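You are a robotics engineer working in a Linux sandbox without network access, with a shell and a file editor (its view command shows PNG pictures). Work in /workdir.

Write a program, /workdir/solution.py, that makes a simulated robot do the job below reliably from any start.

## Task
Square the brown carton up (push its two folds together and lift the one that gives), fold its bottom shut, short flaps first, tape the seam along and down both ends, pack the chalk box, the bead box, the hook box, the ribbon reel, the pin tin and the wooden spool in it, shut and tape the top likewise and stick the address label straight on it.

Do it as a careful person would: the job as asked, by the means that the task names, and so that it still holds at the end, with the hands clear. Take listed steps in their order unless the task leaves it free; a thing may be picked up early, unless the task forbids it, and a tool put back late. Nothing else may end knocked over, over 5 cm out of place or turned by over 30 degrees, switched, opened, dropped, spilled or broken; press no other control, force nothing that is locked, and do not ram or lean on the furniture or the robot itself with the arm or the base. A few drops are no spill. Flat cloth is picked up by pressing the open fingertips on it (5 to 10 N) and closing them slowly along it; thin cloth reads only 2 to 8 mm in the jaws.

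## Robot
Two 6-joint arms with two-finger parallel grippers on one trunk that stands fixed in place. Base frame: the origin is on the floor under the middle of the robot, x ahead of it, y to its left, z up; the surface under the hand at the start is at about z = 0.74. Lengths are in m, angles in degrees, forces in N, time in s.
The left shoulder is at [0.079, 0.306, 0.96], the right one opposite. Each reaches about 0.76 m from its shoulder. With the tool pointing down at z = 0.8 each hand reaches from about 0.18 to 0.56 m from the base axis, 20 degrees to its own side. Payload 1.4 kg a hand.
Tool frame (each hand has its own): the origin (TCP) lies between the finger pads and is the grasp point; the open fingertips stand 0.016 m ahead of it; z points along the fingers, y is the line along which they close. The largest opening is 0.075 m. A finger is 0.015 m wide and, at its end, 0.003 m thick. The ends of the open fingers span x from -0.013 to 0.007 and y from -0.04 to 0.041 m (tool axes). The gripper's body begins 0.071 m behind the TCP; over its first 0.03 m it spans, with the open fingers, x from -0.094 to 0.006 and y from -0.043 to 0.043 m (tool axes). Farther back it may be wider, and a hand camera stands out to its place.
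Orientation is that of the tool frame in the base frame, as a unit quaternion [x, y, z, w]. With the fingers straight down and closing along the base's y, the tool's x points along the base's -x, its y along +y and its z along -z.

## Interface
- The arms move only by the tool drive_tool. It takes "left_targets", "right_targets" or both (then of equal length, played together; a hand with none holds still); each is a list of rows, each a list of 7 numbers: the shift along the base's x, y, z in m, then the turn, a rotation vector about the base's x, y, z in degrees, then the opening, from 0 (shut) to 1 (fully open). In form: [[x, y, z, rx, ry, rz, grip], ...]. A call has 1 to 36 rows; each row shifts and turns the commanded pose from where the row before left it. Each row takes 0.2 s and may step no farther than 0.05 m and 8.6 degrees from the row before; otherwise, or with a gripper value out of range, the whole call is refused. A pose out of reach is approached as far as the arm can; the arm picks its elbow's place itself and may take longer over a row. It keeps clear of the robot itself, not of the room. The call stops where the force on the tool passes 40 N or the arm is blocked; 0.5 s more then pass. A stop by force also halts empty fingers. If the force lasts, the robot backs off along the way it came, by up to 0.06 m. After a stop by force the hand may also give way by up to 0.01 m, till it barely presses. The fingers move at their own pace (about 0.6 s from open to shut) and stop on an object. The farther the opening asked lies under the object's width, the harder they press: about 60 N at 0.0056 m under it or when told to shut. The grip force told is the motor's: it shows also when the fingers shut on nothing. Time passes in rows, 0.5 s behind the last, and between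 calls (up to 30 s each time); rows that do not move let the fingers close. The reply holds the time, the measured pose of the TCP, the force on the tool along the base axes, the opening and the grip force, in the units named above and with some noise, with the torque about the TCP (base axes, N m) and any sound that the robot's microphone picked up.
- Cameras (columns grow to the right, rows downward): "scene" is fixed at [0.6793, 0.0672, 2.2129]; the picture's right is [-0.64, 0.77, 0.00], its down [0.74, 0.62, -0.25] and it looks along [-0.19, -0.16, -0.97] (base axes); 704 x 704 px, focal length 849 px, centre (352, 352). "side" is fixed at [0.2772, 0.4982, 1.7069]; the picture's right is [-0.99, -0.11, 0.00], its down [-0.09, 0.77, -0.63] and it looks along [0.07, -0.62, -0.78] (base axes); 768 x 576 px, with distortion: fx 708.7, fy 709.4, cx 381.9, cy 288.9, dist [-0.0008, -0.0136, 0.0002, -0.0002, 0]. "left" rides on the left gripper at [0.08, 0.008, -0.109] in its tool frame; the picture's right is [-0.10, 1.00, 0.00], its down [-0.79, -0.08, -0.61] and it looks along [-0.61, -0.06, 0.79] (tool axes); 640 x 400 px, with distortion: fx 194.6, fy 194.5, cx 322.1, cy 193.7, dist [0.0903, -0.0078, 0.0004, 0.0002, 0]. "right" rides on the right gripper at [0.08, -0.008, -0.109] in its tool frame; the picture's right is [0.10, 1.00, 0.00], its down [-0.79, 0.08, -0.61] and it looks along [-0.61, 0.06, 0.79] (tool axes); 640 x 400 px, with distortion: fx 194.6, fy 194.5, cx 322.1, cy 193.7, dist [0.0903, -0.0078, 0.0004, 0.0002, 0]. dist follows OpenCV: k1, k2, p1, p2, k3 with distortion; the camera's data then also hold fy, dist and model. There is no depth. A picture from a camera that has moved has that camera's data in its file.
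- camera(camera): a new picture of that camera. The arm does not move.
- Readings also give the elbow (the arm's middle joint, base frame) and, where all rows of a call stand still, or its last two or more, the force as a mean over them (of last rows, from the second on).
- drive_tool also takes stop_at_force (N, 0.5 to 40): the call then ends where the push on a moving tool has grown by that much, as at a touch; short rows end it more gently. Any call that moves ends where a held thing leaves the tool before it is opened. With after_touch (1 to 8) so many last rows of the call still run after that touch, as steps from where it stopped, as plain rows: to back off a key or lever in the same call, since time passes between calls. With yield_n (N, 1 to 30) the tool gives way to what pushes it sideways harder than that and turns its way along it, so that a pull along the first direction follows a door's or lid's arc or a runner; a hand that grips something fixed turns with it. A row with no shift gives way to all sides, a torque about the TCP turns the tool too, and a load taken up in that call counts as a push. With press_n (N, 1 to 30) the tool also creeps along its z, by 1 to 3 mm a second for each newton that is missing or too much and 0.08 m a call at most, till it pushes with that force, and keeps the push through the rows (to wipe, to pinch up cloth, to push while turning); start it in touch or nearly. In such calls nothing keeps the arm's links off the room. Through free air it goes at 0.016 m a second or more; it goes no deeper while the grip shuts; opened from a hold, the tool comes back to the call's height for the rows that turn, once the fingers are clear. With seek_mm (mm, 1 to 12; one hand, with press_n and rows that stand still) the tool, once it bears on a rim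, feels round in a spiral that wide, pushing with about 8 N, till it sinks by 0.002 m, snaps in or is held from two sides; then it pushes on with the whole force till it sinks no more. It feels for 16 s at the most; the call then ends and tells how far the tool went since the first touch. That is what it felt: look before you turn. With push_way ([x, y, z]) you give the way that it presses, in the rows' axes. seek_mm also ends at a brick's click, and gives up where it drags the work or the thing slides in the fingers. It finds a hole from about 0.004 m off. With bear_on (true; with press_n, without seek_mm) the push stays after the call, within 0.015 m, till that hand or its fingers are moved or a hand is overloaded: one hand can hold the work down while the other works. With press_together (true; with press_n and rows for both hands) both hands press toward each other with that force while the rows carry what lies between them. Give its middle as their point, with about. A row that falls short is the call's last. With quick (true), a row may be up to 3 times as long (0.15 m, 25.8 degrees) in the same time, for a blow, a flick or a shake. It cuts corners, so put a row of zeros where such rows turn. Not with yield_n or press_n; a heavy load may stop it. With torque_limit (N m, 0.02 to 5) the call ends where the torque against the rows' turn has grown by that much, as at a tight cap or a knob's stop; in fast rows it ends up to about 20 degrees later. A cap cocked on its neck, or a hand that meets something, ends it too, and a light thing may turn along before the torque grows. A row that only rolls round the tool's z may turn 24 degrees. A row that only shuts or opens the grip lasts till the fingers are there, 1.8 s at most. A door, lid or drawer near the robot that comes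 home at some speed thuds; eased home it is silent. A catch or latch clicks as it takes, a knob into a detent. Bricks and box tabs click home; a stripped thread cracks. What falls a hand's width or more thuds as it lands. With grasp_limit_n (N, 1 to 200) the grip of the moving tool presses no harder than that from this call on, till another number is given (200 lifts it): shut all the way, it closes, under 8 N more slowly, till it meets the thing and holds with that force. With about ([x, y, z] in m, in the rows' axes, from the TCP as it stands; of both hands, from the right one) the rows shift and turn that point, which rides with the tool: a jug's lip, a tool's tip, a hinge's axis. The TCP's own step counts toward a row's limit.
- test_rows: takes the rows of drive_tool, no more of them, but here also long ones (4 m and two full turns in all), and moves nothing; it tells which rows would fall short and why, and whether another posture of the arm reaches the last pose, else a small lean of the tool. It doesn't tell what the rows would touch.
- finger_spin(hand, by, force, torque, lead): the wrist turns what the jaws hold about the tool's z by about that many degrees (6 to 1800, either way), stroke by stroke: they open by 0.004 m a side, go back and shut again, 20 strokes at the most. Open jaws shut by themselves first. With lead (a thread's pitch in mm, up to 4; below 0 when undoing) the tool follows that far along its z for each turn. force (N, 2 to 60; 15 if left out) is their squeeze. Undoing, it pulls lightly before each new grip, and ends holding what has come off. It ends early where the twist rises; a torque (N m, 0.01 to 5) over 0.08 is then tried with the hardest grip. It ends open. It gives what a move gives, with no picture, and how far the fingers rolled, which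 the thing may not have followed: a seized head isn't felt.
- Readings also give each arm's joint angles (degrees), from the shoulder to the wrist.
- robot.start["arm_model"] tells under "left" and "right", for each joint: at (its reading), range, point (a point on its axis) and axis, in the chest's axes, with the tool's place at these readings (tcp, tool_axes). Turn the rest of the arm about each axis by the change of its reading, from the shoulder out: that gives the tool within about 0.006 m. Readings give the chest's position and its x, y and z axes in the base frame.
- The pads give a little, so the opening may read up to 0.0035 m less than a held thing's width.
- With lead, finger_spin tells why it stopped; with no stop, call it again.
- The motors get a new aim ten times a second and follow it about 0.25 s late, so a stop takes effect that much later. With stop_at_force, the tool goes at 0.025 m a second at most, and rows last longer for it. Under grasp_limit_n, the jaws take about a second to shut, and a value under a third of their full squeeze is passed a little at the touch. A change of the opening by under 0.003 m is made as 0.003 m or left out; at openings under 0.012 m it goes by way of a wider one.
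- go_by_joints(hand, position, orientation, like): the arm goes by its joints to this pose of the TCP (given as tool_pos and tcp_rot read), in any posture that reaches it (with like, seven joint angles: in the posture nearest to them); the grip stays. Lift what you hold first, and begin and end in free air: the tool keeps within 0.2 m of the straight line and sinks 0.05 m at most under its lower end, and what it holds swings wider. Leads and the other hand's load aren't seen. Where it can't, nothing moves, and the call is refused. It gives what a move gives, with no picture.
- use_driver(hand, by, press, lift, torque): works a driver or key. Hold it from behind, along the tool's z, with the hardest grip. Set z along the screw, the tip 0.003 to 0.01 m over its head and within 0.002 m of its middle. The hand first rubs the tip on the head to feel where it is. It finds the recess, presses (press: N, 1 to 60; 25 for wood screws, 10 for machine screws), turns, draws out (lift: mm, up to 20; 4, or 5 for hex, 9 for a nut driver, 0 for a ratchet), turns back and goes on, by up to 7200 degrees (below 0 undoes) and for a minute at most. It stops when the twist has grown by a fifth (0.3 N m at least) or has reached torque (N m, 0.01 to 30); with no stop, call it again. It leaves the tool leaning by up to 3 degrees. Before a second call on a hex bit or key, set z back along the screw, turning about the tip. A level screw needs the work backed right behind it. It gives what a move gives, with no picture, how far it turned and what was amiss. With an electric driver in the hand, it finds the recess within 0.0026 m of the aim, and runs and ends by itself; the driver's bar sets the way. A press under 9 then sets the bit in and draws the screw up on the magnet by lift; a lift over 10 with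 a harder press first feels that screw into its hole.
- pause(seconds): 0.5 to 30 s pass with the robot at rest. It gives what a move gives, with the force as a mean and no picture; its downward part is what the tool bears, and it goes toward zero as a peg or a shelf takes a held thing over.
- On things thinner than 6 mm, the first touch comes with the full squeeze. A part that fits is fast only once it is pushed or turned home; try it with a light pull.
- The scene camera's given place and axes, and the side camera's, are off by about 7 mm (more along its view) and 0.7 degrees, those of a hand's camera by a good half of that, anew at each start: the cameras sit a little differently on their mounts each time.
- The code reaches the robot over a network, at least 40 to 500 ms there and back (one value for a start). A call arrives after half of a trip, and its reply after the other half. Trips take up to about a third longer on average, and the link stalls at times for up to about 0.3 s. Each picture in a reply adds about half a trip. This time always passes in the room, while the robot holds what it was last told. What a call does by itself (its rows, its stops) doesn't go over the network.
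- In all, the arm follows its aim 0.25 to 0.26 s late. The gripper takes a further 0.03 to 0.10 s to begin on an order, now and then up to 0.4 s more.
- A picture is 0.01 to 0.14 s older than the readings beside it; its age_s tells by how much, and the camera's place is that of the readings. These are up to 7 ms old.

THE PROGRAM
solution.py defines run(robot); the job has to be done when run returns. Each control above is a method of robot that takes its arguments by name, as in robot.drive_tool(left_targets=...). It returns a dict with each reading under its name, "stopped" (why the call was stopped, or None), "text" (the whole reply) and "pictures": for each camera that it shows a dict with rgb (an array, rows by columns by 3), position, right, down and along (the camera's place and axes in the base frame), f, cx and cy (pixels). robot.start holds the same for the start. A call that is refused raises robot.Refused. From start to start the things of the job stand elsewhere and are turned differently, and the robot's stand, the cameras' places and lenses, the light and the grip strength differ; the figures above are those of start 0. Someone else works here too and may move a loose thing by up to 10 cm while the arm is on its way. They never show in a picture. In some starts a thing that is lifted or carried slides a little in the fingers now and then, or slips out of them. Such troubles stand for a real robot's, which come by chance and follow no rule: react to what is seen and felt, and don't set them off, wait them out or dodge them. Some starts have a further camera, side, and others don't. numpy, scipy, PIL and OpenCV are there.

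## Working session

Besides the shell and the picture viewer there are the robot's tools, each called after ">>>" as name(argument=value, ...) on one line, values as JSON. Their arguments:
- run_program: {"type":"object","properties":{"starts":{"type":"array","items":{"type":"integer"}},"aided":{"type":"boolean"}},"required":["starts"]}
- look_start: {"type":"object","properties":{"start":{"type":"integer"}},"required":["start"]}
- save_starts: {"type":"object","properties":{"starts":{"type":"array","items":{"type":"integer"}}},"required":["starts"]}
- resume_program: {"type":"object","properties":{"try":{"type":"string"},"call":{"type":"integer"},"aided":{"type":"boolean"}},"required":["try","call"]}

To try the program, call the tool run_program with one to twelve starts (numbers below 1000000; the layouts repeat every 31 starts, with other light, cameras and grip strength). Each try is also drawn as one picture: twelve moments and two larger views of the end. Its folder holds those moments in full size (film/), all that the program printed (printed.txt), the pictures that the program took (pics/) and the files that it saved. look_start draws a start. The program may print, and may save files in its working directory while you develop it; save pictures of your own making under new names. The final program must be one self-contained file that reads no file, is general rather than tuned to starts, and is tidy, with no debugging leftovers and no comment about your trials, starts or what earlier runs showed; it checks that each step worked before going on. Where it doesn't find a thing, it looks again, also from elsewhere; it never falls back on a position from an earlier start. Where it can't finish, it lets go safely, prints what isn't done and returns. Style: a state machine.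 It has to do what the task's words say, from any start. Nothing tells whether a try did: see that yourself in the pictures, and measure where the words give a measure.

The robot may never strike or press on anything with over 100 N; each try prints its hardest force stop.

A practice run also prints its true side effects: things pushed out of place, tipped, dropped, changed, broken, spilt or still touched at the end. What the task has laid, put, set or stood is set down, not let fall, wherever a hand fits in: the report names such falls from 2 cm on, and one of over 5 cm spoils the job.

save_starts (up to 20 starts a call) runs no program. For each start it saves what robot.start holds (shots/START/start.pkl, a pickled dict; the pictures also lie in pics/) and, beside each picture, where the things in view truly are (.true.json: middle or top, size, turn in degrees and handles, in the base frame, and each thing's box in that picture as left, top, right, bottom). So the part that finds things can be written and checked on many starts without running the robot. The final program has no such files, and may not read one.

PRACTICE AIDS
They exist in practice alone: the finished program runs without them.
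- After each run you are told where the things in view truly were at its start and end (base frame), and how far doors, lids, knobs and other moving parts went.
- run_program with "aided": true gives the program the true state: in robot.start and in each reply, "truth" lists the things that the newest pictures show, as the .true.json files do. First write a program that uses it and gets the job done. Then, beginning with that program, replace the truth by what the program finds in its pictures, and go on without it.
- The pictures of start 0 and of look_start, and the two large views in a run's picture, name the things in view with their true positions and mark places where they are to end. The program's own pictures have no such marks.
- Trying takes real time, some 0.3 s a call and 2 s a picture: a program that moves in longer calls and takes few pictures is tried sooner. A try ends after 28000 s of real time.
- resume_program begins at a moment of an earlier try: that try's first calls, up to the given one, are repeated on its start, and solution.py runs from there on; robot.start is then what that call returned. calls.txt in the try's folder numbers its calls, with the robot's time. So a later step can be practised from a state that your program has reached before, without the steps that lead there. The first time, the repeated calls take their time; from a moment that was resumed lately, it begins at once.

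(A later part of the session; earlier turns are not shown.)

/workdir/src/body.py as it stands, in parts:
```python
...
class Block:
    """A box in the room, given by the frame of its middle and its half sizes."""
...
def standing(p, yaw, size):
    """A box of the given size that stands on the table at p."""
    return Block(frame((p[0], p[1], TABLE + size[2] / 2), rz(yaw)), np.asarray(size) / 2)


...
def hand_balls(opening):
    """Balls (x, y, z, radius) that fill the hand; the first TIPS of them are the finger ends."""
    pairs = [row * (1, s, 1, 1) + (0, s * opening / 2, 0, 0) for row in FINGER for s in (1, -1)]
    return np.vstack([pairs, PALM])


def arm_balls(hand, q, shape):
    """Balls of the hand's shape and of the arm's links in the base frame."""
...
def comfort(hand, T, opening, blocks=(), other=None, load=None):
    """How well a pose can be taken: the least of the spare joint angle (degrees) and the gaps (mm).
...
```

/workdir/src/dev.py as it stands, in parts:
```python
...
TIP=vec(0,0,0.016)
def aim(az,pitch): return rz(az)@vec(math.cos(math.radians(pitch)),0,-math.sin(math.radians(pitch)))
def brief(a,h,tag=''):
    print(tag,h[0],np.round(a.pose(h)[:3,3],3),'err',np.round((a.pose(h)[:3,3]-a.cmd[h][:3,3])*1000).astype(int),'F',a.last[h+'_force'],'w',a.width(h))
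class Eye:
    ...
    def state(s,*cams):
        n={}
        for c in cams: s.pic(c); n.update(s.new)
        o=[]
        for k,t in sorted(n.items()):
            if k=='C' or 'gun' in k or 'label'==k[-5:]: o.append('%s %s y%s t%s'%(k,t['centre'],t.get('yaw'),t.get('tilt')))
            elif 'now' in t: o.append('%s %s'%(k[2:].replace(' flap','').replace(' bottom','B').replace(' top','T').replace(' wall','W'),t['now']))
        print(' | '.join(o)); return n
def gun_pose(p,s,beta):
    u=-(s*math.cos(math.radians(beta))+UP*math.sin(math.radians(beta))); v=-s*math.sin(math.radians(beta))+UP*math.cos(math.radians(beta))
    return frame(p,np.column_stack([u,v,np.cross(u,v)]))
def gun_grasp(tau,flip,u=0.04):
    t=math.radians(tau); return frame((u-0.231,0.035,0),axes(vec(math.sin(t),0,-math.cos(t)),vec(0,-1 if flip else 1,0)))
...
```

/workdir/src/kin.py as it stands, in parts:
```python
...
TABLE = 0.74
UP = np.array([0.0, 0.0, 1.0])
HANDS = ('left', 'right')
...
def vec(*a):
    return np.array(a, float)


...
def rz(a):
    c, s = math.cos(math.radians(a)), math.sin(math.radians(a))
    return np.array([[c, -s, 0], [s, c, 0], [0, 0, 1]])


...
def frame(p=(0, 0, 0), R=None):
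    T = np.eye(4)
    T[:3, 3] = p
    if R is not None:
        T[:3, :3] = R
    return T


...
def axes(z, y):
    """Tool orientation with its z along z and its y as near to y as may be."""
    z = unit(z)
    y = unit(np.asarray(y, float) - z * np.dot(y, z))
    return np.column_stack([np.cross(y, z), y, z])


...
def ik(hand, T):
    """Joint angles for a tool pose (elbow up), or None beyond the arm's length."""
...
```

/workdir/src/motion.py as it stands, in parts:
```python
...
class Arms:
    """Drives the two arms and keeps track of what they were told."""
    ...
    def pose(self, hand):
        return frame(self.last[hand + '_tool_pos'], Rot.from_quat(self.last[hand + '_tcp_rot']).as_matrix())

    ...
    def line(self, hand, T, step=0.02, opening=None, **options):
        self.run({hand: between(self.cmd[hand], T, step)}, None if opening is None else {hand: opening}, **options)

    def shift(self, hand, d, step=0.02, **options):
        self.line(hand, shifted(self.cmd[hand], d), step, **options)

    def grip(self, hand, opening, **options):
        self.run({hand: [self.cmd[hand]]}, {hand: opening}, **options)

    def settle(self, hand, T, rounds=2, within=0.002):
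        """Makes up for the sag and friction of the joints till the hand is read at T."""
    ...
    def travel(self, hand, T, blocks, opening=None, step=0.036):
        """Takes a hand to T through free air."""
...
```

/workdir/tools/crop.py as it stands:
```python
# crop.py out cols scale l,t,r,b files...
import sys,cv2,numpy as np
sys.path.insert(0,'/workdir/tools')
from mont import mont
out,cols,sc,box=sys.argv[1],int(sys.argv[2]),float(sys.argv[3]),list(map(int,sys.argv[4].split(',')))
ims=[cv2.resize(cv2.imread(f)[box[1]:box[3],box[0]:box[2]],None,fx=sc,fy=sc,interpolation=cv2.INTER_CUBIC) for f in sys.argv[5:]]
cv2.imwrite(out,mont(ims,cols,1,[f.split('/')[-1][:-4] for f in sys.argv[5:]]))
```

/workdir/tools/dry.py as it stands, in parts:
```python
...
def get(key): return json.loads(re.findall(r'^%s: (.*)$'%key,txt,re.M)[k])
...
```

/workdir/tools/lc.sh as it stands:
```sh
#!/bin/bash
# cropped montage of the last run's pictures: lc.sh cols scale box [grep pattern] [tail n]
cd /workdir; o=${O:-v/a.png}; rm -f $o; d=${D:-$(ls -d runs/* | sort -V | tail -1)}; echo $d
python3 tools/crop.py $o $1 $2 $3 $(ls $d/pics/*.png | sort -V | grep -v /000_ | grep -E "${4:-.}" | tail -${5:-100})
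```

>>> resume_program(try="026_start16", call=57, aided=true)

```text
start 16: the program ran to its end; ended at 144 s after 31 calls; force stops 0; side effects: none; picture: runs/033_start16/film.png
truly, at the start (base frame, m): brown carton middle [0.431, -0.122, 0.742], turned -86.0 degrees; chalk box middle [0.266, 0.022, 0.752], turned -166.0 degrees; brown carton inside top [0.387, -0.125, 0.818], turned -86.0 degrees; bead box middle [0.279, 0.111, 0.757], turned 15.0 degrees; hook box middle [0.496, 0.079, 0.75], turned 34.0 degrees; ribbon reel middle [0.31, 0.235, 0.754], turned 18.0 degrees; pin tin middle [0.382, 0.17, 0.753], turned -86.0 degrees; wooden spool middle [0.418, 0.228, 0.76], turned -174.0 degrees; address label middle [0.594, 0.14, 0.815], turned -86.0 degrees; brown carton left bottom flap middle [0.344, -0.093, 0.748], turned to 0.0 degrees (shut 90.0, open 0.0); brown carton front bottom flap middle [0.343, -0.128, 0.742], turned to 0.0 degrees (shut 90.0, open 0.0); spool rod middle [0.377, 0.305, 0.794], turned -86.0 degrees; brown carton left wall middle [0.429, -0.087, 0.748], turned to 2.0 degrees (shut 90.0, open 0.0); brown carton back bottom flap middle [0.353, -0.278, 0.751], turned to 0.0 degrees (shut 90.0, open 0.0); cone holder middle [0.284, 0.294, 0.757], turned -86.0 degrees; spool rod middle [0.418, 0.308, 0.794], turned -86.0 degrees
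truly, at the end (base frame, m): brown carton middle [0.344, -0.108, 0.866], turned -83.0 degrees; chalk box middle [0.266, 0.022, 0.752], turned -166.0 degrees; brown carton inside top [0.42, -0.098, 0.911], turned -83.0 degrees; bead box middle [0.279, 0.111, 0.757], turned 15.0 degrees; hook box middle [0.496, 0.079, 0.75], turned 34.0 degrees; ribbon reel middle [0.31, 0.235, 0.754], turned 18.0 degrees; pin tin middle [0.382, 0.17, 0.753], turned -86.0 degrees; wooden spool middle [0.418, 0.228, 0.76], turned -174.0 degrees; address label middle [0.594, 0.14, 0.815], turned -86.0 degrees; brown carton back bottom flap middle [0.494, -0.135, 0.955], turned to 0.9 degrees (shut 90.0, open 0.0); brown carton right bottom flap middle [0.432, -0.232, 0.951], turned to 0.0 degrees (shut 90.0, open 0.0); brown carton back wall middle [0.495, -0.135, 0.866], turned to 107.8 degrees (shut 90.0, open 0.0); brown carton front bottom flap middle [0.345, -0.107, 0.955], turned to 1.1 degrees (shut 90.0, open 0.0); brown carton left bottom flap middle [0.407, -0.011, 0.951], turned to 0.4 degrees (shut 90.0, open 0.0); brown carton right wall middle [0.433, -0.232, 0.866], turned to 72.2 degrees (shut 90.0, open 0.0); brown carton left wall middle [0.407, -0.01, 0.866], turned to 72.2 degrees (shut 90.0, open 0.0)
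truly, parts that move: brown carton left bottom flap turns from 90 (shut) to 0 (open) degrees: 0 at the start, 0 to 0.4 on the way, 0.4 at the end; brown carton front bottom flap turns from 90 (shut) to 0 (open) degrees: 0 at the start, 0 to 1.8 on the way, 1.1 at the end; brown carton left wall turns from 90 (shut) to 0 (open) degrees: 2 at the start, 2 to 84.8 on the way, 72.2 at the end; brown carton back bottom flap turns from 90 (shut) to 0 (open) degrees: 0 at the start, -17.9 to 6.2 on the way, 0.9 at the end; brown carton right wall turns from 90 (shut) to 0 (open) degrees: 58.9 at the start, 58.9 to 135 on the way, 72.2 at the end; brown carton right bottom flap turns from 90 (shut) to 0 (open) degrees: -0 at the start, -0 to 0.1 on the way, 0 at the end; brown carton back wall turns from 90 (shut) to 0 (open) degrees: 121.1 at the start, 45 to 121.1 on the way, 107.8 at the end; brown carton right top flap turns from 90 (shut) to 0 (open) degrees: -0 at the start, -0 to -0 on the way, -0 at the end
C [0.447, -0.109, 0.742] y-84.0 t0 | backB 0.0 | backT 0.0 | backW 95.8 | frontB -0.0 | rightB 0.0 | rightT -0.0 | rightW 84.2 | address label [0.594, 0.14, 0.815] y-86.0 t0
C [0.447, -0.109, 0.742] y-84.0 t0 | backB 0.1 | backW 95.8 | frontB 0.0 | leftB 0.4 | leftW 84.2 | rightB 0.0 | rightW 84.2 | address label [0.594, 0.14, 0.815] y-86.0 t0
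grip r [ 0.341 -0.134  0.904] err [ 7  0 12] F [-2.1, -0.9, 6.4] w 0.0233
C [0.449, -0.108, 0.742] y-84.0 t0 | backB -4.9 | backW 97.8 | frontB 1.1 | leftB 0.4 | leftW 82.2 | rightB 0.0 | rightW 82.2 | address label [0.594, 0.14, 0.815] y-86.0 t0
15 r [ 0.36  -0.132  0.98 ] err [6 3 9] F [0.7, 1.1, 0.2] w 0.0031
C [0.397, -0.103, 0.779] y-83.0 t21 | backB -17.9 | backW 100.6 | frontB 1.1 | leftB 0.4 | leftW 79.4 | rightB 0.0 | rightW 79.4 | address label [0.594, 0.14, 0.815] y-86.0 t0
35 r [ 0.353 -0.139  1.021] err [2 3 1] F [-0.5, -0.8, -2.4] w 0.0031
C [0.297, -0.111, 0.835] y-82.0 t50 | backB -6.8 | backW 105.2 | frontB 1.1 | leftB 0.4 | leftW 74.8 | rightB 0.0 | rightW 74.8 | address label [0.594, 0.14, 0.815] y-86.0 t0
62 r [ 0.384 -0.143  1.042] err [0 2 0] F [-1.6, -1.8, -1.9] w 0.0029
C [0.276, -0.118, 0.882] y-82.0 t67 | backB -6.5 | backW 105.2 | frontB 1.1 | leftB 0.4 | leftW 74.8 | rightB 0.0 | rightW 74.8 | address label [0.594, 0.14, 0.815] y-86.0 t0
72 r [ 0.427 -0.139  1.012] err [0 1 0] F [-2.2, -1.9, -1.2] w 0.0029
C [0.308, -0.114, 0.862] y-82.0 t72 | backB -5.6 | backW 105.4 | frontB 1.1 | leftB 0.4 | leftW 74.6 | rightB 0.0 | rightW 74.6 | address label [0.594, 0.14, 0.815] y-86.0 t0
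82 r [ 0.464 -0.137  0.994] err [-1 -1  1] F [-2.2, -0.4, -1.5] w 0.0029
C [0.328, -0.111, 0.866] y-82.0 t81 | backB 0.8 | backW 107.0 | frontB 1.1 | leftB 0.4 | leftW 73.0 | rightB 0.0 | rightW 73.0 | address label [0.594, 0.14, 0.815] y-86.0 t0
90 r [ 0.492 -0.135  0.975] err [-1 -2  2] F [-2.1, -1.4, 0.2] w 0.0031
C [0.345, -0.108, 0.868] y-82.0 t89 | backB 6.2 | backW 107.8 | frontB 1.1 | leftB 0.4 | leftW 72.2 | rightB 0.0 | rightW 72.2 | address label [0.594, 0.14, 0.815] y-86.0 t0
C [0.344, -0.108, 0.866] y-83.0 t90 | backB 0.9 | backW 107.8 | frontB 1.1 | leftB 0.4 | leftW 72.2 | rightB 0.0 | rightW 72.2 | address label [0.594, 0.14, 0.815] y-86.0 t0
```

```bash
cd /workdir; tools/lc.sh 4 1.2 150,60,470,340 side 8
```

```text
runs/033_start16
```

View /workdir/v/a.png

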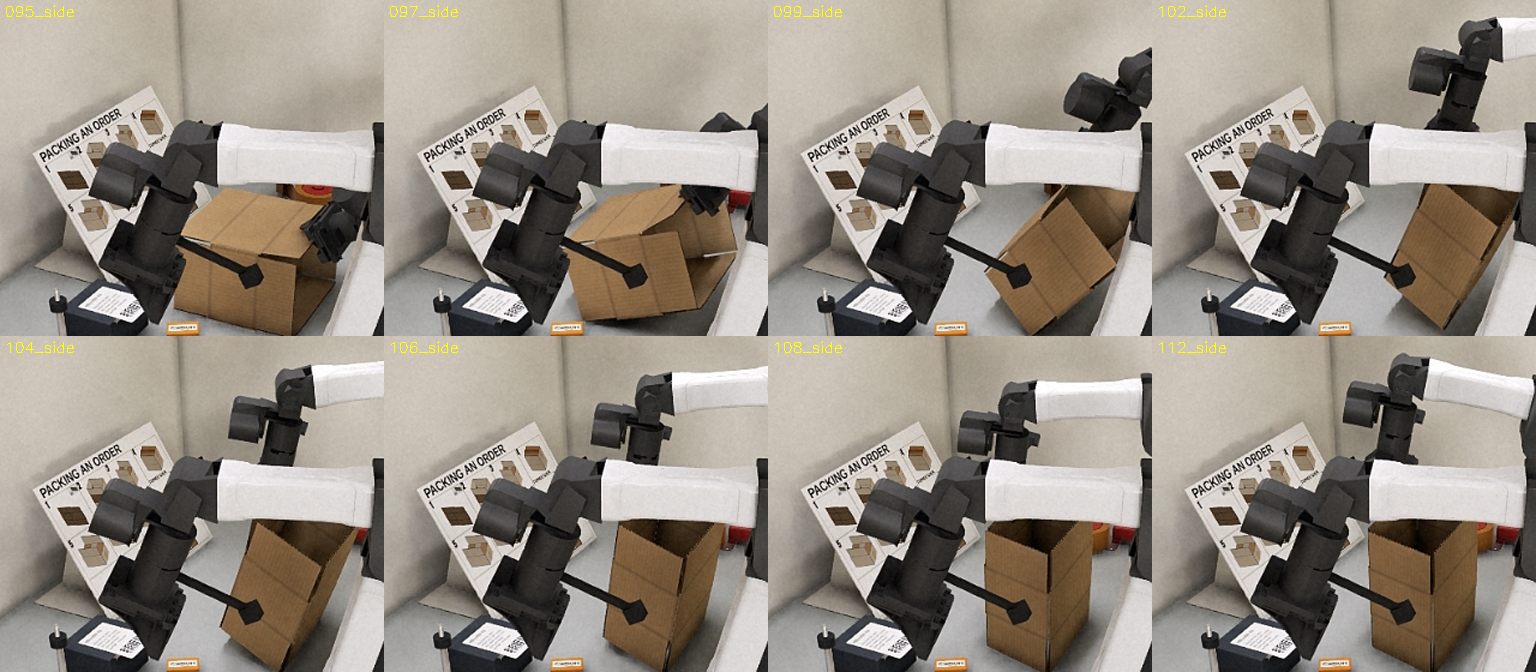

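```bash
cd /workdir
tail -3 runs/033_start16/calls.txt
cat >> src/dev.py <<'E'
def cs(a): return math.cos(math.radians(a)),math.sin(math.radians(a))
class Box:
    """standing carton: centre, yaw of e, wall angle, rim height"""
    def __init__(s,c,yaw,skew,H):
        s.c=vec(c[0],c[1],TABLE); s.yaw=yaw; s.e=rz(yaw)@vec(1,0,0); s.f=np.cross(UP,s.e); s.g=rz(yaw+skew)@vec(1,0,0); s.H=H
    def hinge(s,k):
        if k in 'LR':
            sg=1 if k=='R' else -1; n=-sg*np.cross(s.g,UP); return s.c+sg*0.11*s.e+UP*(s.H-0.007),n,s.g,0.074
        sg=1 if k=='F' else -1; return s.c+sg*0.075*s.g+UP*(s.H-0.0035),-sg*s.f,s.e,0.11
    def on(s,k,th,rho,along=0,off=0.0065):
        h,n,t,_=s.hinge(k); c,si=cs(th); return h+rho*(si*n+c*UP)+off*(-c*n+si*UP)+along*t
    def blocks(s,ang):
        out=[]
        for k in 'LRNF':
            h,n,t,w=s.hinge(k); c,si=cs(ang.get(k,0)); d=si*n+c*UP
            out.append(Block(frame(h+0.0375*d,np.column_stack([t,d,np.cross(t,d)])),(w,0.0375,0.003)))
            out.append(Block(frame(h-UP*s.H/2,np.column_stack([t,UP,np.cross(t,UP)])),(w,s.H/2,0.003)))
        return out
def choose(hand,pts,blocks,opening,others=None,azs=range(-180,180,20),pitches=(30,45,60,75),rolls=range(-120,121,30),ok=None,tip=TIP):
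    best=(-99,None)
    for az in azs:
        for p in pitches:
            z=aim(az,p); R0=axes(z,aim(az+90,0))
            for r in rolls:
                R=R0@rz(r)
                if ok and not ok(R): continue
                m=99
                for i in range(len(pts))[::-1]:
                    m=min(m,comfort(hand,frame(pts[i]-R@tip,R),opening,blocks[i],others and others[i]))
                    if m<=best[0]: break
                if m>best[0]: best=(m,R,(az,p,r))
    print(hand,round(best[0]),best[2:],file=__import__('sys').stderr); return best[1]
def tipped(p,R): return frame(p-R@TIP,R)
def balls_at(h,T,opening): return arm_balls(h,ik(h,T),hand_balls(opening))
E
cat > solution.py <<'E'
import sys; sys.path.insert(0,'/workdir/src')
from dev import *
def run(robot):
    a=Arms(robot); eye=Eye(robot)
    B=Box((0.42,-0.121),-83,72,0.179); table=[standing((0.4,0.25),0,(0.5,0.5,0.08))]
    th=[-15,0,45,90,135]; rho=0.055
    bl=[B.blocks(dict(L=max(t,0),R=max(t,0))) for t in th]
    RL=choose('left',[B.on('L',t,rho) for t in th],bl,0,azs=range(-140,0,20),pitches=(45,55,65,75))
    oth=[balls_at('left',tipped(B.on('L',t,rho),RL),0) for t in th]
    RR=choose('right',[B.on('R',t,rho) for t in th],bl,0,oth,azs=range(0,160,20),pitches=(45,55,65,75))
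    def P(t): return {'left':tipped(B.on('L',t,rho),RL),'right':tipped(B.on('R',t,rho),RR)}
    solid=[standing(B.c,B.yaw,(0.25,0.16,0.25))]
    a.shift('right',vec(-0.05,-0.05,0.0))
    for h in ('right','left'):
        T=P(-25)[h]; a.travel(h,T,solid+table,0); a.settle(h,T)
    eye.state('left','right')
    at=-25
    for to in (30,60,90,115,135,145,90,40,0):
        ts=np.linspace(at,to,abs(to-at)//5+1)[1:]; at=to
        a.run({h:[P(t)[h] for t in ts] for h in HANDS}); brief(a,'left',to); brief(a,'right'); eye.state('left','scene')
E
python3 tools/dry.py 033 2>&1 | tail -6
```

```text
86 142.7 s camera
87 143.1 s camera
88 143.5 s camera
left 19 ((-100, 45, 0),)
right 17 ((80, 45, 0),)
DRY: call 1 tight 7
DRY ok 12 calls 29 s
```

>>> resume_program(try="033_start16", call=85, aided=true)

```text
start 16: the program ran to its end; ended at 185 s after 36 calls; force stops 0; side effects: none; picture: runs/034_start16/film.png
truly, at the start (base frame, m): brown carton middle [0.431, -0.122, 0.742], turned -86.0 degrees; chalk box middle [0.266, 0.022, 0.752], turned -166.0 degrees; brown carton inside top [0.387, -0.125, 0.818], turned -86.0 degrees; bead box middle [0.279, 0.111, 0.757], turned 15.0 degrees; hook box middle [0.496, 0.079, 0.75], turned 34.0 degrees; ribbon reel middle [0.31, 0.235, 0.754], turned 18.0 degrees; pin tin middle [0.382, 0.17, 0.753], turned -86.0 degrees; wooden spool middle [0.418, 0.228, 0.76], turned -174.0 degrees; address label middle [0.594, 0.14, 0.815], turned -86.0 degrees; brown carton left bottom flap middle [0.344, -0.093, 0.748], turned to 0.0 degrees (shut 90.0, open 0.0); brown carton front bottom flap middle [0.343, -0.128, 0.742], turned to 0.0 degrees (shut 90.0, open 0.0); spool rod middle [0.377, 0.305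, 0.794], turned -86.0 degrees; brown carton left wall middle [0.429, -0.087, 0.748], turned to 2.0 degrees (shut 90.0, open 0.0); brown carton back bottom flap middle [0.353, -0.278, 0.751], turned to 0.0 degrees (shut 90.0, open 0.0); cone holder middle [0.284, 0.294, 0.757], turned -86.0 degrees; spool rod middle [0.418, 0.308, 0.794], turned -86.0 degrees
truly, at the end (base frame, m): brown carton middle [0.371, -0.145, 0.866], turned -41.0 degrees; chalk box middle [0.266, 0.022, 0.752], turned -166.0 degrees; brown carton inside top [0.422, -0.087, 0.911], turned -41.0 degrees; bead box middle [0.279, 0.111, 0.757], turned 15.0 degrees; hook box middle [0.496, 0.079, 0.75], turned 34.0 degrees; ribbon reel middle [0.31, 0.235, 0.754], turned 18.0 degrees; pin tin middle [0.382, 0.17, 0.753], turned -86.0 degrees; wooden spool middle [0.418, 0.228, 0.76], turned -174.0 degrees; address label middle [0.594, 0.14, 0.815], turned -86.0 degrees; brown carton left bottom flap middle [0.364, -0.059, 0.951], turned to 1.4 degrees (shut 90.0, open 0.0); brown carton front bottom flap middle [0.371, -0.145, 0.955], turned to -0.1 degrees (shut 90.0, open 0.0); brown carton right bottom flap middle [0.53, -0.206, 0.951], turned to 1.3 degrees (shut 90.0, open 0.0); brown carton left wall middle [0.364, -0.058, 0.866], turned to 49.8 degrees (shut 90.0, open 0.0); brown carton right wall middle [0.53, -0.207, 0.866], turned to 49.8 degrees (shut 90.0, open 0.0); brown carton back bottom flap middle [0.522, -0.119, 0.955], turned to -0.9 degrees (shut 90.0, open 0.0); brown carton back wall middle [0.522, -0.12, 0.866], turned to 130.2 degrees (shut 90.0, open 0.0)
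truly, parts that move: brown carton left bottom flap turns from 90 (shut) to 0 (open) degrees: 0 at the start, 0 to 2.9 on the way, 1.4 at the end; brown carton front bottom flap turns from 90 (shut) to 0 (open) degrees: 0 at the start, -1.3 to 1.1 on the way, -0.1 at the end; brown carton left wall turns from 90 (shut) to 0 (open) degrees: 2 at the start, 2 to 84.8 on the way, 49.8 at the end; brown carton back bottom flap turns from 90 (shut) to 0 (open) degrees: 0 at the start, -17.9 to 6.2 on the way, -0.9 at the end; brown carton right bottom flap turns from 90 (shut) to 0 (open) degrees: 0 at the start, 0 to 3.2 on the way, 1.3 at the end; brown carton right wall turns from 90 (shut) to 0 (open) degrees: 84.8 at the start, 18.5 to 84.8 on the way, 49.8 at the end; brown carton back wall turns from 90 (shut) to 0 (open) degrees: 95.2 at the start, 95.2 to 161.5 on the way, 130.2 at the end; brown carton right top flap turns from 90 (shut) to 0 (open) degrees: -0 at the start, -0 to -0 on the way, 0 at the end
15] y-86.0 t0
60 l [ 0.4   -0.041  0.957] err [0 4 1] F [-0.3, 0.5, 0.4] w 0.0
 r [ 0.43  -0.206  0.954] err [-10  -8  -2] F [0.6, -1.3, -0.1] w 0.0
C [0.343, -0.119, 0.866] y-41.0 t90 | backB -0.5 | backW 141.3 | frontB -0.1 | leftB 2.3 | leftW 38.7 | rightB 2.8 | rightW 38.7 | address label [0.594, 0.14, 0.815] y-86.0 t0
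90 l [ 0.397 -0.053  0.933] err [-1  1  3] F [-3.1, 2.7, 2.9] w 0.0
 r [ 0.436 -0.194  0.929] err [-6 -7 -1] F [1.3, -1.8, 2.0] w 0.0
C [0.352, -0.115, 0.866] y-38.0 t90 | backB -0.6 | backW 150.3 | frontB -0.4 | leftB 2.1 | leftW 29.7 | rightB 2.1 | rightW 29.7 | address label [0.594, 0.14, 0.815] y-86.0 t0
115 l [ 0.398 -0.056  0.912] err [-1 -3  6] F [-0.5, 1.1, 4.1] w 0.0
 r [ 0.435 -0.193  0.908] err [-7 -4  2] F [0.2, -1.2, 1.4] w 0.0
C [0.359, -0.118, 0.866] y-35.0 t90 | backB -1.0 | backW 154.3 | frontB -1.3 | leftB 2.9 | leftW 25.7 | rightB 1.8 | rightW 25.7 | address label [0.594, 0.14, 0.815] y-86.0 t0
135 l [ 0.4   -0.045  0.893] err [ 0 -2  4] F [0.0, 1.2, 2.3] w 0.0
 r [ 0.432 -0.201  0.891] err [-8 -2  2] F [0.1, -0.3, 4.0] w 0.0
C [0.359, -0.118, 0.866] y-35.0 t90 | backB -1.5 | backW 154.4 | frontB -0.7 | leftB 2.2 | leftW 25.6 | rightB 2.3 | rightW 25.6 | address label [0.594, 0.14, 0.815] y-86.0 t0
145 l [ 0.401 -0.036  0.884] err [0 1 2] F [-0.6, 1.4, 0.7] w 0.0
 r [ 0.429 -0.209  0.881] err [-10  -4  -1] F [-0.4, 0.8, 0.7] w 0.0
C [0.358, -0.119, 0.867] y-36.0 t90 | backW 150.9 | frontB -0.7 | leftB 2.1 | leftT 0.0 | leftW 29.1 | rightB 1.9 | rightW 29.1 | address label [0.594, 0.14, 0.815] y-86.0 t0
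90 l [ 0.394 -0.052  0.925] err [-4  3 -5] F [-0.1, 1.7, -1.1] w 0.0
 r [ 0.434 -0.194  0.925] err [-8 -7 -5] F [1.2, -2.4, -1.0] w 0.0
C [0.36, -0.116, 0.907] y-32.0 t92 | backW 161.5 | frontB -1.0 | leftB 2.1 | leftT 0.0 | leftW 18.5 | rightB 2.4 | rightW 18.5 | address label [0.594, 0.14, 0.815] y-86.0 t0
40 l [ 0.404 -0.03   0.967] err [ 1  0 -3] F [0.4, -0.4, -0.5] w 0.0
 r [ 0.427 -0.218  0.965] err [-10  -7  -5] F [-0.9, 0.4, -1.2] w 0.0
C [0.371, -0.145, 0.866] y-41.0 t90 | backB -0.9 | backW 130.2 | frontB -0.1 | leftB 1.4 | leftW 49.8 | rightB 1.3 | rightW 49.8 | address label [0.594, 0.14, 0.815] y-86.0 t0
0 l [0.411 0.006 0.977] err [ 2  0 -2] F [2.3, -0.3, 0.3] w 0.0
 r [ 0.42  -0.254  0.976] err [-11  -6  -2] F [-0.8, 0.2, 0.0] w 0.0
C [0.371, -0.145, 0.866] y-41.0 t90 | backB -0.9 | backW 130.2 | frontB -0.1 | leftB 1.4 | leftW 49.8 | rightB 1.3 | rightW 49.8 | address label [0.594, 0.14, 0.815] y-86.0 t0
```

```bash
cd /workdir; tools/lc.sh 5 1.1 190,190,460,460 scene 9
```

```text
runs/034_start16
```

View /workdir/v/a.png

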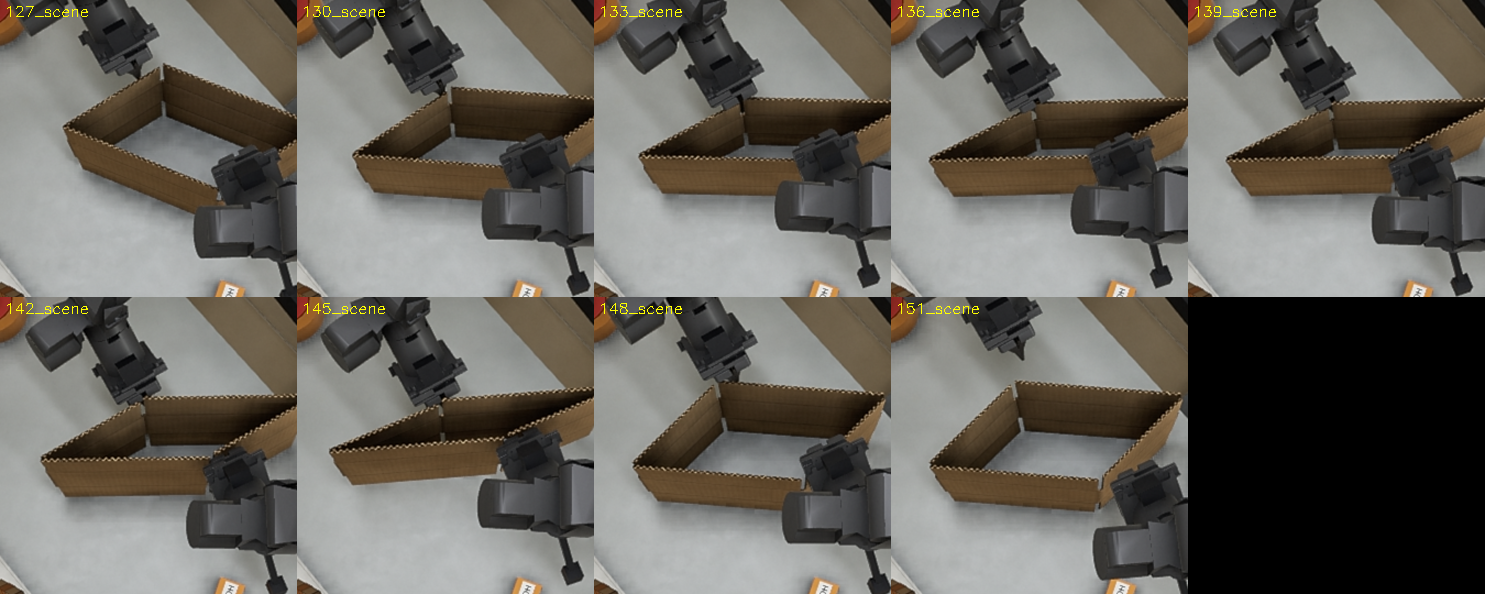

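```bash
cd /workdir
cat > solution.py <<'E'
import sys; sys.path.insert(0,'/workdir/src')
from dev import *
def run(robot):
    a=Arms(robot); eye=Eye(robot)
    B=Box((0.42,-0.121),-83,90,0.179); table=[standing((0.4,0.25),0,(0.5,0.5,0.08))]
    th=[-15,0,45,90,135]; rho=0.055; w=0.055
    bl=[B.blocks(dict(L=max(t,0),R=max(t,0))) for t in th]
    RL=choose('left',[B.on('L',t,rho) for t in th],bl,w,azs=[B.yaw],pitches=range(45,80,5),rolls=[0])
    oth=[balls_at('left',tipped(B.on('L',t,rho),RL),w) for t in th]
    RR=choose('right',[B.on('R',t,rho) for t in th],bl,w,oth,azs=[B.yaw+180],pitches=range(45,80,5),rolls=[0])
    def P(t):
        d=max(0,-t)*0.001*B.e; t=max(t,0)
        return {'left':tipped(B.on('L',t,rho)-d,RL),'right':tipped(B.on('R',t,rho)+d,RR)}
    solid=[standing(B.c,B.yaw,(0.26,0.16,0.25))]
    a.shift('right',vec(-0.05,-0.05,0.0))
    for h in ('right','left'):
        T=P(-35)[h]; a.travel(h,T,solid+table,w); a.settle(h,T)
    at=-35
    for to in (0,30,60,90,135,90,40,0):
        ts=np.linspace(at,to,abs(to-at)//5+1)[1:]; at=to
        a.run({h:[P(t)[h] for t in ts] for h in HANDS}); print(to,[np.round((a.pose(h)-a.cmd[h])[:3,3]*1000).astype(int) for h in HANDS],end=' '); eye.state('left','scene')
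E
sed -i "s/if k=='C' or 'gun' in k or 'label'==k\[-5:\]:/if k=='C' or 'gun' in k:/; s/elif 'now' in t:/elif 'now' in t and k not in ('C back wall','C right wall'):/" src/dev.py
python3 tools/dry.py 033 2>&1 | tail -6
```

```text
  File "/workdir/solution.py", line 17, in run
    T=P(-35)[h]; a.travel(h,T,solid+table,w); a.settle(h,T)
                 ~~~~~~~~^^^^^^^^^^^^^^^^^^^
  File "/workdir/src/motion.py", line 176, in travel
    raise Trouble('a pose is out of the reach of the %s arm' % hand)
motion.Trouble: a pose is out of the reach of the right arm
```

```bash
cd /workdir; cat > v/t5.py <<'E'
import sys; sys.path.insert(0,'src')
from dev import *
def short(B,w=0.055,rho=0.055):
    th=[0,45,90,135]; bl=[B.blocks(dict(L=t,R=t)) for t in th]; out=[]
    for h,k,az in (('left','L',B.yaw),('right','R',B.yaw+180)):
        best=(-99,0)
        for p in range(35,85,5):
            R=axes(aim(az,p),aim(az+90,0))
            m=min(comfort(h,tipped(B.on(k,t,rho)-(0.03*aim(az,0) if t==0 else 0),R),w,b) for t,b in zip(th,bl))
            best=max(best,(round(m),p))
        out.append(best)
    return out
def tape(B):
    s=-B.e; best=(-99,)
    top=B.c+UP*B.H
    path=[(top-s*0.13-0.06*UP,88),(top-s*0.13+0.014*UP,88),(top+0.02*UP,70),(top+s*0.13+0.014*UP,50),(top+s*0.13-0.07*UP,50),(top+s*0.13-0.07*UP,80)]
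    for tau in (0,15,30):
        m=min(comfort('right',gun_pose(p,s,b)@gun_grasp(tau,1,0.04),0.022,[standing(B.c,B.yaw,(0.227,0.157,B.H))]) for p,b in path)
        best=max(best,(round(m),tau))
    return best
for H in (0.179,0.107):
  for c in [(0.38,-0.28),(0.46,-0.28),(0.4,-0.17),(0.48,-0.17),(0.55,-0.17),(0.42,-0.05),(0.52,-0.05)]:
    print(H,c,*['| %d s %s t %s'%(y,' '.join('%d/%d'%x for x in short(Box(c,y,90,H))),'%d/%d'%tape(Box(c,y,90,H))) for y in (-120,-105,-90,-70)])
E
python3 v/t5.py
```

```text
0.179 (0.38, -0.28) | -120 s -99/0 12/80 t 11/0 | -105 s 7/35 9/80 t 15/15 | -90 s 21/45 5/80 t 23/30 | -70 s 20/50 -39/80 t 28/30
0.179 (0.46, -0.28) | -120 s -99/0 13/65 t 17/0 | -105 s -99/0 5/80 t 23/0 | -90 s -99/0 -33/80 t 32/0 | -70 s 20/40 -99/0 t 38/30
0.179 (0.4, -0.17) | -120 s -99/0 20/70 t 5/0 | -105 s 20/40 14/75 t 13/0 | -90 s 21/40 9/80 t 17/15 | -70 s 20/65 1/80 t 27/15Traceback (most recent call last):
  File "/workdir/v/t5.py", line 23, in <module>
    print(H,c,*['| %d s %s t %s'%(y,' '.join('%d/%d'%x for x in short(Box(c,y,90,H))),'%d/%d'%tape(Box(c,y,90,H))) for y in (-120,-105,-90,-70)])
                                                                                      ~~~~~~~^~~~~~~~~~~~~~~~~~~~
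TypeError: not enough arguments for format string
```

```bash
cd /workdir; sed -i 's/best=(-99,)$/best=(-999,0)/' v/t5.py; python3 v/t5.py
```

```text
0.179 (0.38, -0.28) | -120 s -99/0 12/80 t 11/0 | -105 s 7/35 9/80 t 15/15 | -90 s 21/45 5/80 t 23/30 | -70 s 20/50 -39/80 t 28/30
0.179 (0.46, -0.28) | -120 s -99/0 13/65 t 17/0 | -105 s -99/0 5/80 t 23/0 | -90 s -99/0 -33/80 t 32/0 | -70 s 20/40 -99/0 t 38/30
0.179 (0.4, -0.17) | -120 s -99/0 20/70 t 5/0 | -105 s 20/40 14/75 t 13/0 | -90 s 21/40 9/80 t 17/15 | -70 s 20/65 1/80 t 27/15
0.179 (0.48, -0.17) | -120 s -99/0 20/70 t -120/30 | -105 s -99/0 11/65 t 21/0 | -90 s 20/40 -31/80 t 29/0 | -70 s 20/55 -99/0 t 38/15
0.179 (0.55, -0.17) | -120 s -99/0 20/60 t -120/30 | -105 s -99/0 4/50 t 5/0 | -90 s -99/0 -99/0 t 32/0 | -70 s 20/40 -99/0 t 46/15
0.179 (0.42, -0.05) | -120 s -99/0 21/70 t -120/30 | -105 s 3/50 21/40 t -120/30 | -90 s 21/50 15/50 t 19/0 | -70 s 21/50 -32/80 t 30/0
0.179 (0.52, -0.05) | -120 s -99/0 20/65 t -120/30 | -105 s -99/0 20/55 t -120/30 | -90 s 20/35 -32/45 t -120/30 | -70 s 20/60 -99/0 t 33/15
0.107 (0.38, -0.28) | -120 s -99/0 20/80 t 7/15 | -105 s 20/35 20/80 t 14/30 | -90 s 20/50 8/80 t 23/30 | -70 s 20/55 -39/80 t 5/15
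0.107 (0.46, -0.28) | -120 s -99/0 21/55 t 14/15 | -105 s -99/0 20/80 t 21/15 | -90 s 20/35 12/80 t 30/15 | -70 s 20/45 -36/80 t 38/30
0.107 (0.4, -0.17) | -120 s -99/0 20/80 t -31/0 | -105 s 20/60 20/80 t 11/15 | -90 s 21/55 20/80 t 17/15 | -70 s 20/70 8/80 t 25/15
0.107 (0.48, -0.17) | -120 s -99/0 20/80 t 11/0 | -105 s -99/0 21/80 t 13/0 | -90 s 20/50 17/80 t 24/15 | -70 s 20/60 3/80 t 38/15
0.107 (0.55, -0.17) | -120 s -99/0 20/75 t -120/30 | -105 s -99/0 20/55 t 23/0 | -90 s 3/35 -31/80 t 30/15 | -70 s 20/45 -99/0 t 46/15
0.107 (0.42, -0.05) | -120 s 0/80 21/80 t -120/30 | -105 s 20/55 21/40 t -120/30 | -90 s 20/80 20/80 t 12/0 | -70 s 21/80 15/80 t 26/15
0.107 (0.52, -0.05) | -120 s -99/0 20/80 t -120/30 | -105 s -99/0 21/50 t -120/30 | -90 s 20/55 16/55 t 20/0 | -70 s 20/70 -99/0 t 36/15
```

```bash
cd /workdir; cat > solution.py <<'E'
import sys; sys.path.insert(0,'/workdir/src')
from dev import *
def run(robot):
    a=Arms(robot); eye=Eye(robot)
    def box(phi): return Box((0.42,-0.121),-11-phi,phi,0.179)
    B=box(90); table=[standing((0.4,0.25),0,(0.5,0.5,0.08))]
    th=[-15,0,45,90,135]; rho=0.055; w=0.06
    bl=[B.blocks(dict(L=max(t,0),R=max(t,0))) for t in th]
    RL=choose('left',[B.on('L',t,rho) for t in th],bl,w,azs=[B.yaw],pitches=range(45,80,5),rolls=[0])
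    oth=[balls_at('left',tipped(B.on('L',t,rho),RL),w) for t in th]
    RR=choose('right',[B.on('R',t,rho) for t in th],bl,w,oth,azs=[B.yaw+180],pitches=range(45,80,5),rolls=[0])
    fix={'left':vec(-0.008,0,0),'right':vec(0.008,0.005,0)}
    def P(t,phi):
        B=box(phi); d=max(0,-t)*0.001*box(90).e; t=max(t,0)
        return {'left':tipped(B.on('L',t,rho)-d+fix['left'],RL),'right':tipped(B.on('R',t,rho)+d+fix['right'],RR)}
    solid=[standing(B.c,-83,(0.26,0.16,0.25))]
    a.shift('right',vec(-0.05,-0.05,0.0))
    for h in ('right','left'):
        T=P(-30,72)[h]; a.travel(h,T,solid+table,w)
    at=(-30,72)
    for to in ((0,72),(18,72),(25,90),(60,90),(90,90),(135,90),(90,90),(40,90),(0,90)):
        ts=np.linspace(at,to,max(6,abs(to[0]-at[0])//5)+1)[1:]; at=to
        a.run({h:[P(*t)[h] for t in ts] for h in HANDS}); print(to,*[np.round((a.pose(h)-a.cmd[h])[:3,3]*1000).astype(int) for h in HANDS],end=' '); eye.state('left','scene')
E
python3 tools/dry.py 033 2>&1 | tail -6
```

```text
left 18 ((-101, 45, 0),)
right 18 ((79, 55, 0),)
DRY: call 1 tight 7
DRY ok 12 calls 29 s
```

>>> resume_program(try="033_start16", call=85, aided=true)

```text
start 16: the program ran to its end; ended at 181 s after 31 calls; force stops 0; side effects: none; picture: runs/035_start16/film.png
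truly, at the start (base frame, m): brown carton middle [0.431, -0.122, 0.742], turned -86.0 degrees; chalk box middle [0.266, 0.022, 0.752], turned -166.0 degrees; brown carton inside top [0.387, -0.125, 0.818], turned -86.0 degrees; bead box middle [0.279, 0.111, 0.757], turned 15.0 degrees; hook box middle [0.496, 0.079, 0.75], turned 34.0 degrees; ribbon reel middle [0.31, 0.235, 0.754], turned 18.0 degrees; pin tin middle [0.382, 0.17, 0.753], turned -86.0 degrees; wooden spool middle [0.418, 0.228, 0.76], turned -174.0 degrees; address label middle [0.594, 0.14, 0.815], turned -86.0 degrees; brown carton left bottom flap middle [0.344, -0.093, 0.748], turned to 0.0 degrees (shut 90.0, open 0.0); brown carton front bottom flap middle [0.343, -0.128, 0.742], turned to 0.0 degrees (shut 90.0, open 0.0); spool rod middle [0.377, 0.305, 0.794], turned -86.0 degrees; brown carton left wall middle [0.429, -0.087, 0.748], turned to 2.0 degrees (shut 90.0, open 0.0); brown carton back bottom flap middle [0.353, -0.278, 0.751], turned to 0.0 degrees (shut 90.0, open 0.0); cone holder middle [0.284, 0.294, 0.757], turned -86.0 degrees; spool rod middle [0.418, 0.308, 0.794], turned -86.0 degrees
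truly, at the end (base frame, m): brown carton middle [0.335, -0.179, 0.866], turned -15.0 degrees; chalk box middle [0.265, 0.026, 0.752], turned -172.0 degrees; brown carton inside top [0.355, -0.105, 0.911], turned -15.0 degrees; bead box middle [0.279, 0.111, 0.757], turned 15.0 degrees; hook box middle [0.496, 0.079, 0.75], turned 34.0 degrees; ribbon reel middle [0.31, 0.235, 0.754], turned 18.0 degrees; pin tin middle [0.382, 0.17, 0.753], turned -86.0 degrees; wooden spool middle [0.418, 0.228, 0.76], turned -174.0 degrees; address label middle [0.594, 0.14, 0.815], turned -86.0 degrees; brown carton front bottom flap middle [0.335, -0.178, 0.955], turned to 1.5 degrees (shut 90.0, open 0.0); brown carton back bottom flap middle [0.46, -0.093, 0.955], turned to 1.3 degrees (shut 90.0, open 0.0); brown carton right bottom flap middle [0.505, -0.167, 0.951], turned to 0.4 degrees (shut 90.0, open 0.0); brown carton back wall middle [0.46, -0.093, 0.866], turned to 131.0 degrees (shut 90.0, open 0.0); brown carton right wall middle [0.505, -0.167, 0.866], turned to 49.0 degrees (shut 90.0, open 0.0); brown carton left bottom flap middle [0.291, -0.105, 0.951], turned to -0.1 degrees (shut 90.0, open 0.0); brown carton left wall middle [0.291, -0.105, 0.866], turned to 49.0 degrees (shut 90.0, open 0.0)
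truly, parts that move: brown carton left bottom flap turns from 90 (shut) to 0 (open) degrees: 0 at the start, -0.1 to 5.3 on the way, -0.1 at the end; brown carton front bottom flap turns from 90 (shut) to 0 (open) degrees: 0 at the start, -3.2 to 1.7 on the way, 1.5 at the end; brown carton left wall turns from 90 (shut) to 0 (open) degrees: 2 at the start, 2 to 72.3 on the way, 49 at the end; brown carton back bottom flap turns from 90 (shut) to 0 (open) degrees: 0 at the start, -4.9 to 1.3 on the way, 1.3 at the end; brown carton right bottom flap turns from 90 (shut) to 0 (open) degrees: 0 at the start, 0 to 7.1 on the way, 0.4 at the end; brown carton back wall turns from 90 (shut) to 0 (open) degrees: 107.8 at the start, 107.7 to 153 on the way, 131 at the end; brown carton right wall turns from 90 (shut) to 0 (open) degrees: 72.2 at the start, 27 to 72.3 on the way, 49 at the end; brown carton right top flap turns from 90 (shut) to 0 (open) degrees: 0 at the start, 0 to 0 on the way, 0 at the end
left 18 ((-101, 45, 0),)
right 18 ((79, 55, 0),)
(0, 72) [-1  1  1] [-11  -6  -4] C [0.344, -0.107, 0.866] y-83.0 t90 | backB 0.9 | frontB 1.1 | leftB 0.4 | leftW 72.3 | rightB 2.3
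(18, 72) [-1  4 -1] [-12  -8  -3] C [0.343, -0.11, 0.866] y-70.0 t90 | backB 0.3 | frontB 1.0 | leftB 2.9 | leftW 61.5 | rightB 4.3
(25, 90) [0 2 0] [-9 -7 -4] C [0.323, -0.107, 0.866] y-66.0 t90 | backB -0.0 | frontB 0.8 | leftB 2.0 | leftW 58.6 | rightB 4.2
(60, 90) [-5  4  1] [-7 -9 -1] C [0.311, -0.09, 0.866] y-52.0 t90 | backB -3.2 | frontB -2.4 | leftB 5.1 | leftW 38.1 | rightB 6.0
(90, 90) [-8  2  6] [-7 -7 -1] C [0.321, -0.099, 0.866] y-40.0 t90 | backB -4.9 | frontB -3.2 | leftB 5.3 | leftW 30.0 | rightB 7.1
(135, 90) [-3 -1  3] [-11  -3  -2] C [0.311, -0.12, 0.867] y-18.0 t90 | backB 0.7 | backT -4.2 | frontB 0.2 | rightB 0.7 | rightT 0.0
(90, 90) [ 1  1 -2] [-10  -6  -5] C [0.325, -0.149, 0.871] y-14.0 t93 | backB 1.3 | backT -3.7 | frontB 1.7 | leftB -0.1 | rightB -0.0
(40, 90) [ 0  0 -3] [-9 -7 -5] C [0.335, -0.176, 0.869] y-14.0 t91 | backB 1.3 | frontB 1.5 | leftB -0.1 | leftW 48.5 | rightB 0.4
(0, 90) [ 2  1 -2] [-10  -6  -4] C [0.335, -0.179, 0.866] y-15.0 t90 | backB 1.3 | frontB 1.5 | leftB -0.1 | leftW 49.0 | rightB 0.4
```

```bash
cd /workdir; tools/lc.sh 5 1.0 210,190,500,460 scene 9
```

```text
runs/035_start16
```

View /workdir/v/a.png

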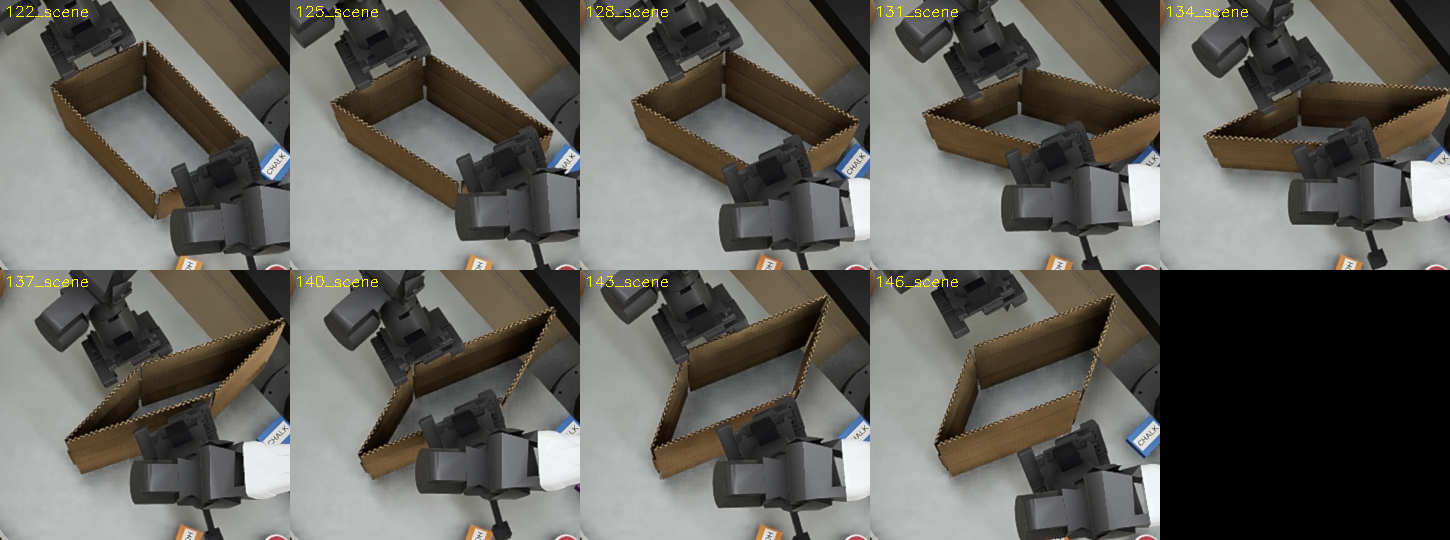

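```bash
cd /workdir
grep -n drive runs/033_start16/calls.txt | tail -5
cat > solution.py <<'E'
import sys; sys.path.insert(0,'/workdir/src')
from dev import *
def run(robot):
    a=Arms(robot); eye=Eye(robot); h='right'; a.opening[h]=0
    yaw=-84; e=rz(yaw)@vec(1,0,0); f=np.cross(UP,e)
    def R(p): return axes(aim(yaw+90,p),-(f*cs(p)[1]+UP*cs(p)[0]))
    def pose(edge,th,p):
        c,s=cs(th); hinge=edge-0.175*(c*f-s*UP)+0.153*(s*f+c*UP)
        return frame(hinge-0.06*aim(yaw+90,p),R(p))
    E1=vec(0.43,-0.14,0.74)-0.078*f
    a.line(h,pose(E1,84,66),0.008); eye.state('side')
    a.line(h,pose(E1-0.048*e,84,66),0.008); eye.state('side')
    a.line(h,pose(E1-0.048*e,90,76),0.008); eye.state('side')
    a.grip(h,0.04); a.shift(h,-0.04*a.cmd[h][:3,2]+vec(-0.03,-0.03,0)); eye.state('side','scene')
E
python3 tools/dry.py 033 5 2>&1 | tail -6
```

```text
78:78 135.8 s drive_tool
80:80 137.8 s drive_tool
82:82 139.5 s drive_tool
84:84 141.1 s drive_tool
85:85 142.5 s drive_tool
DRY ok 5 calls 8 s
```

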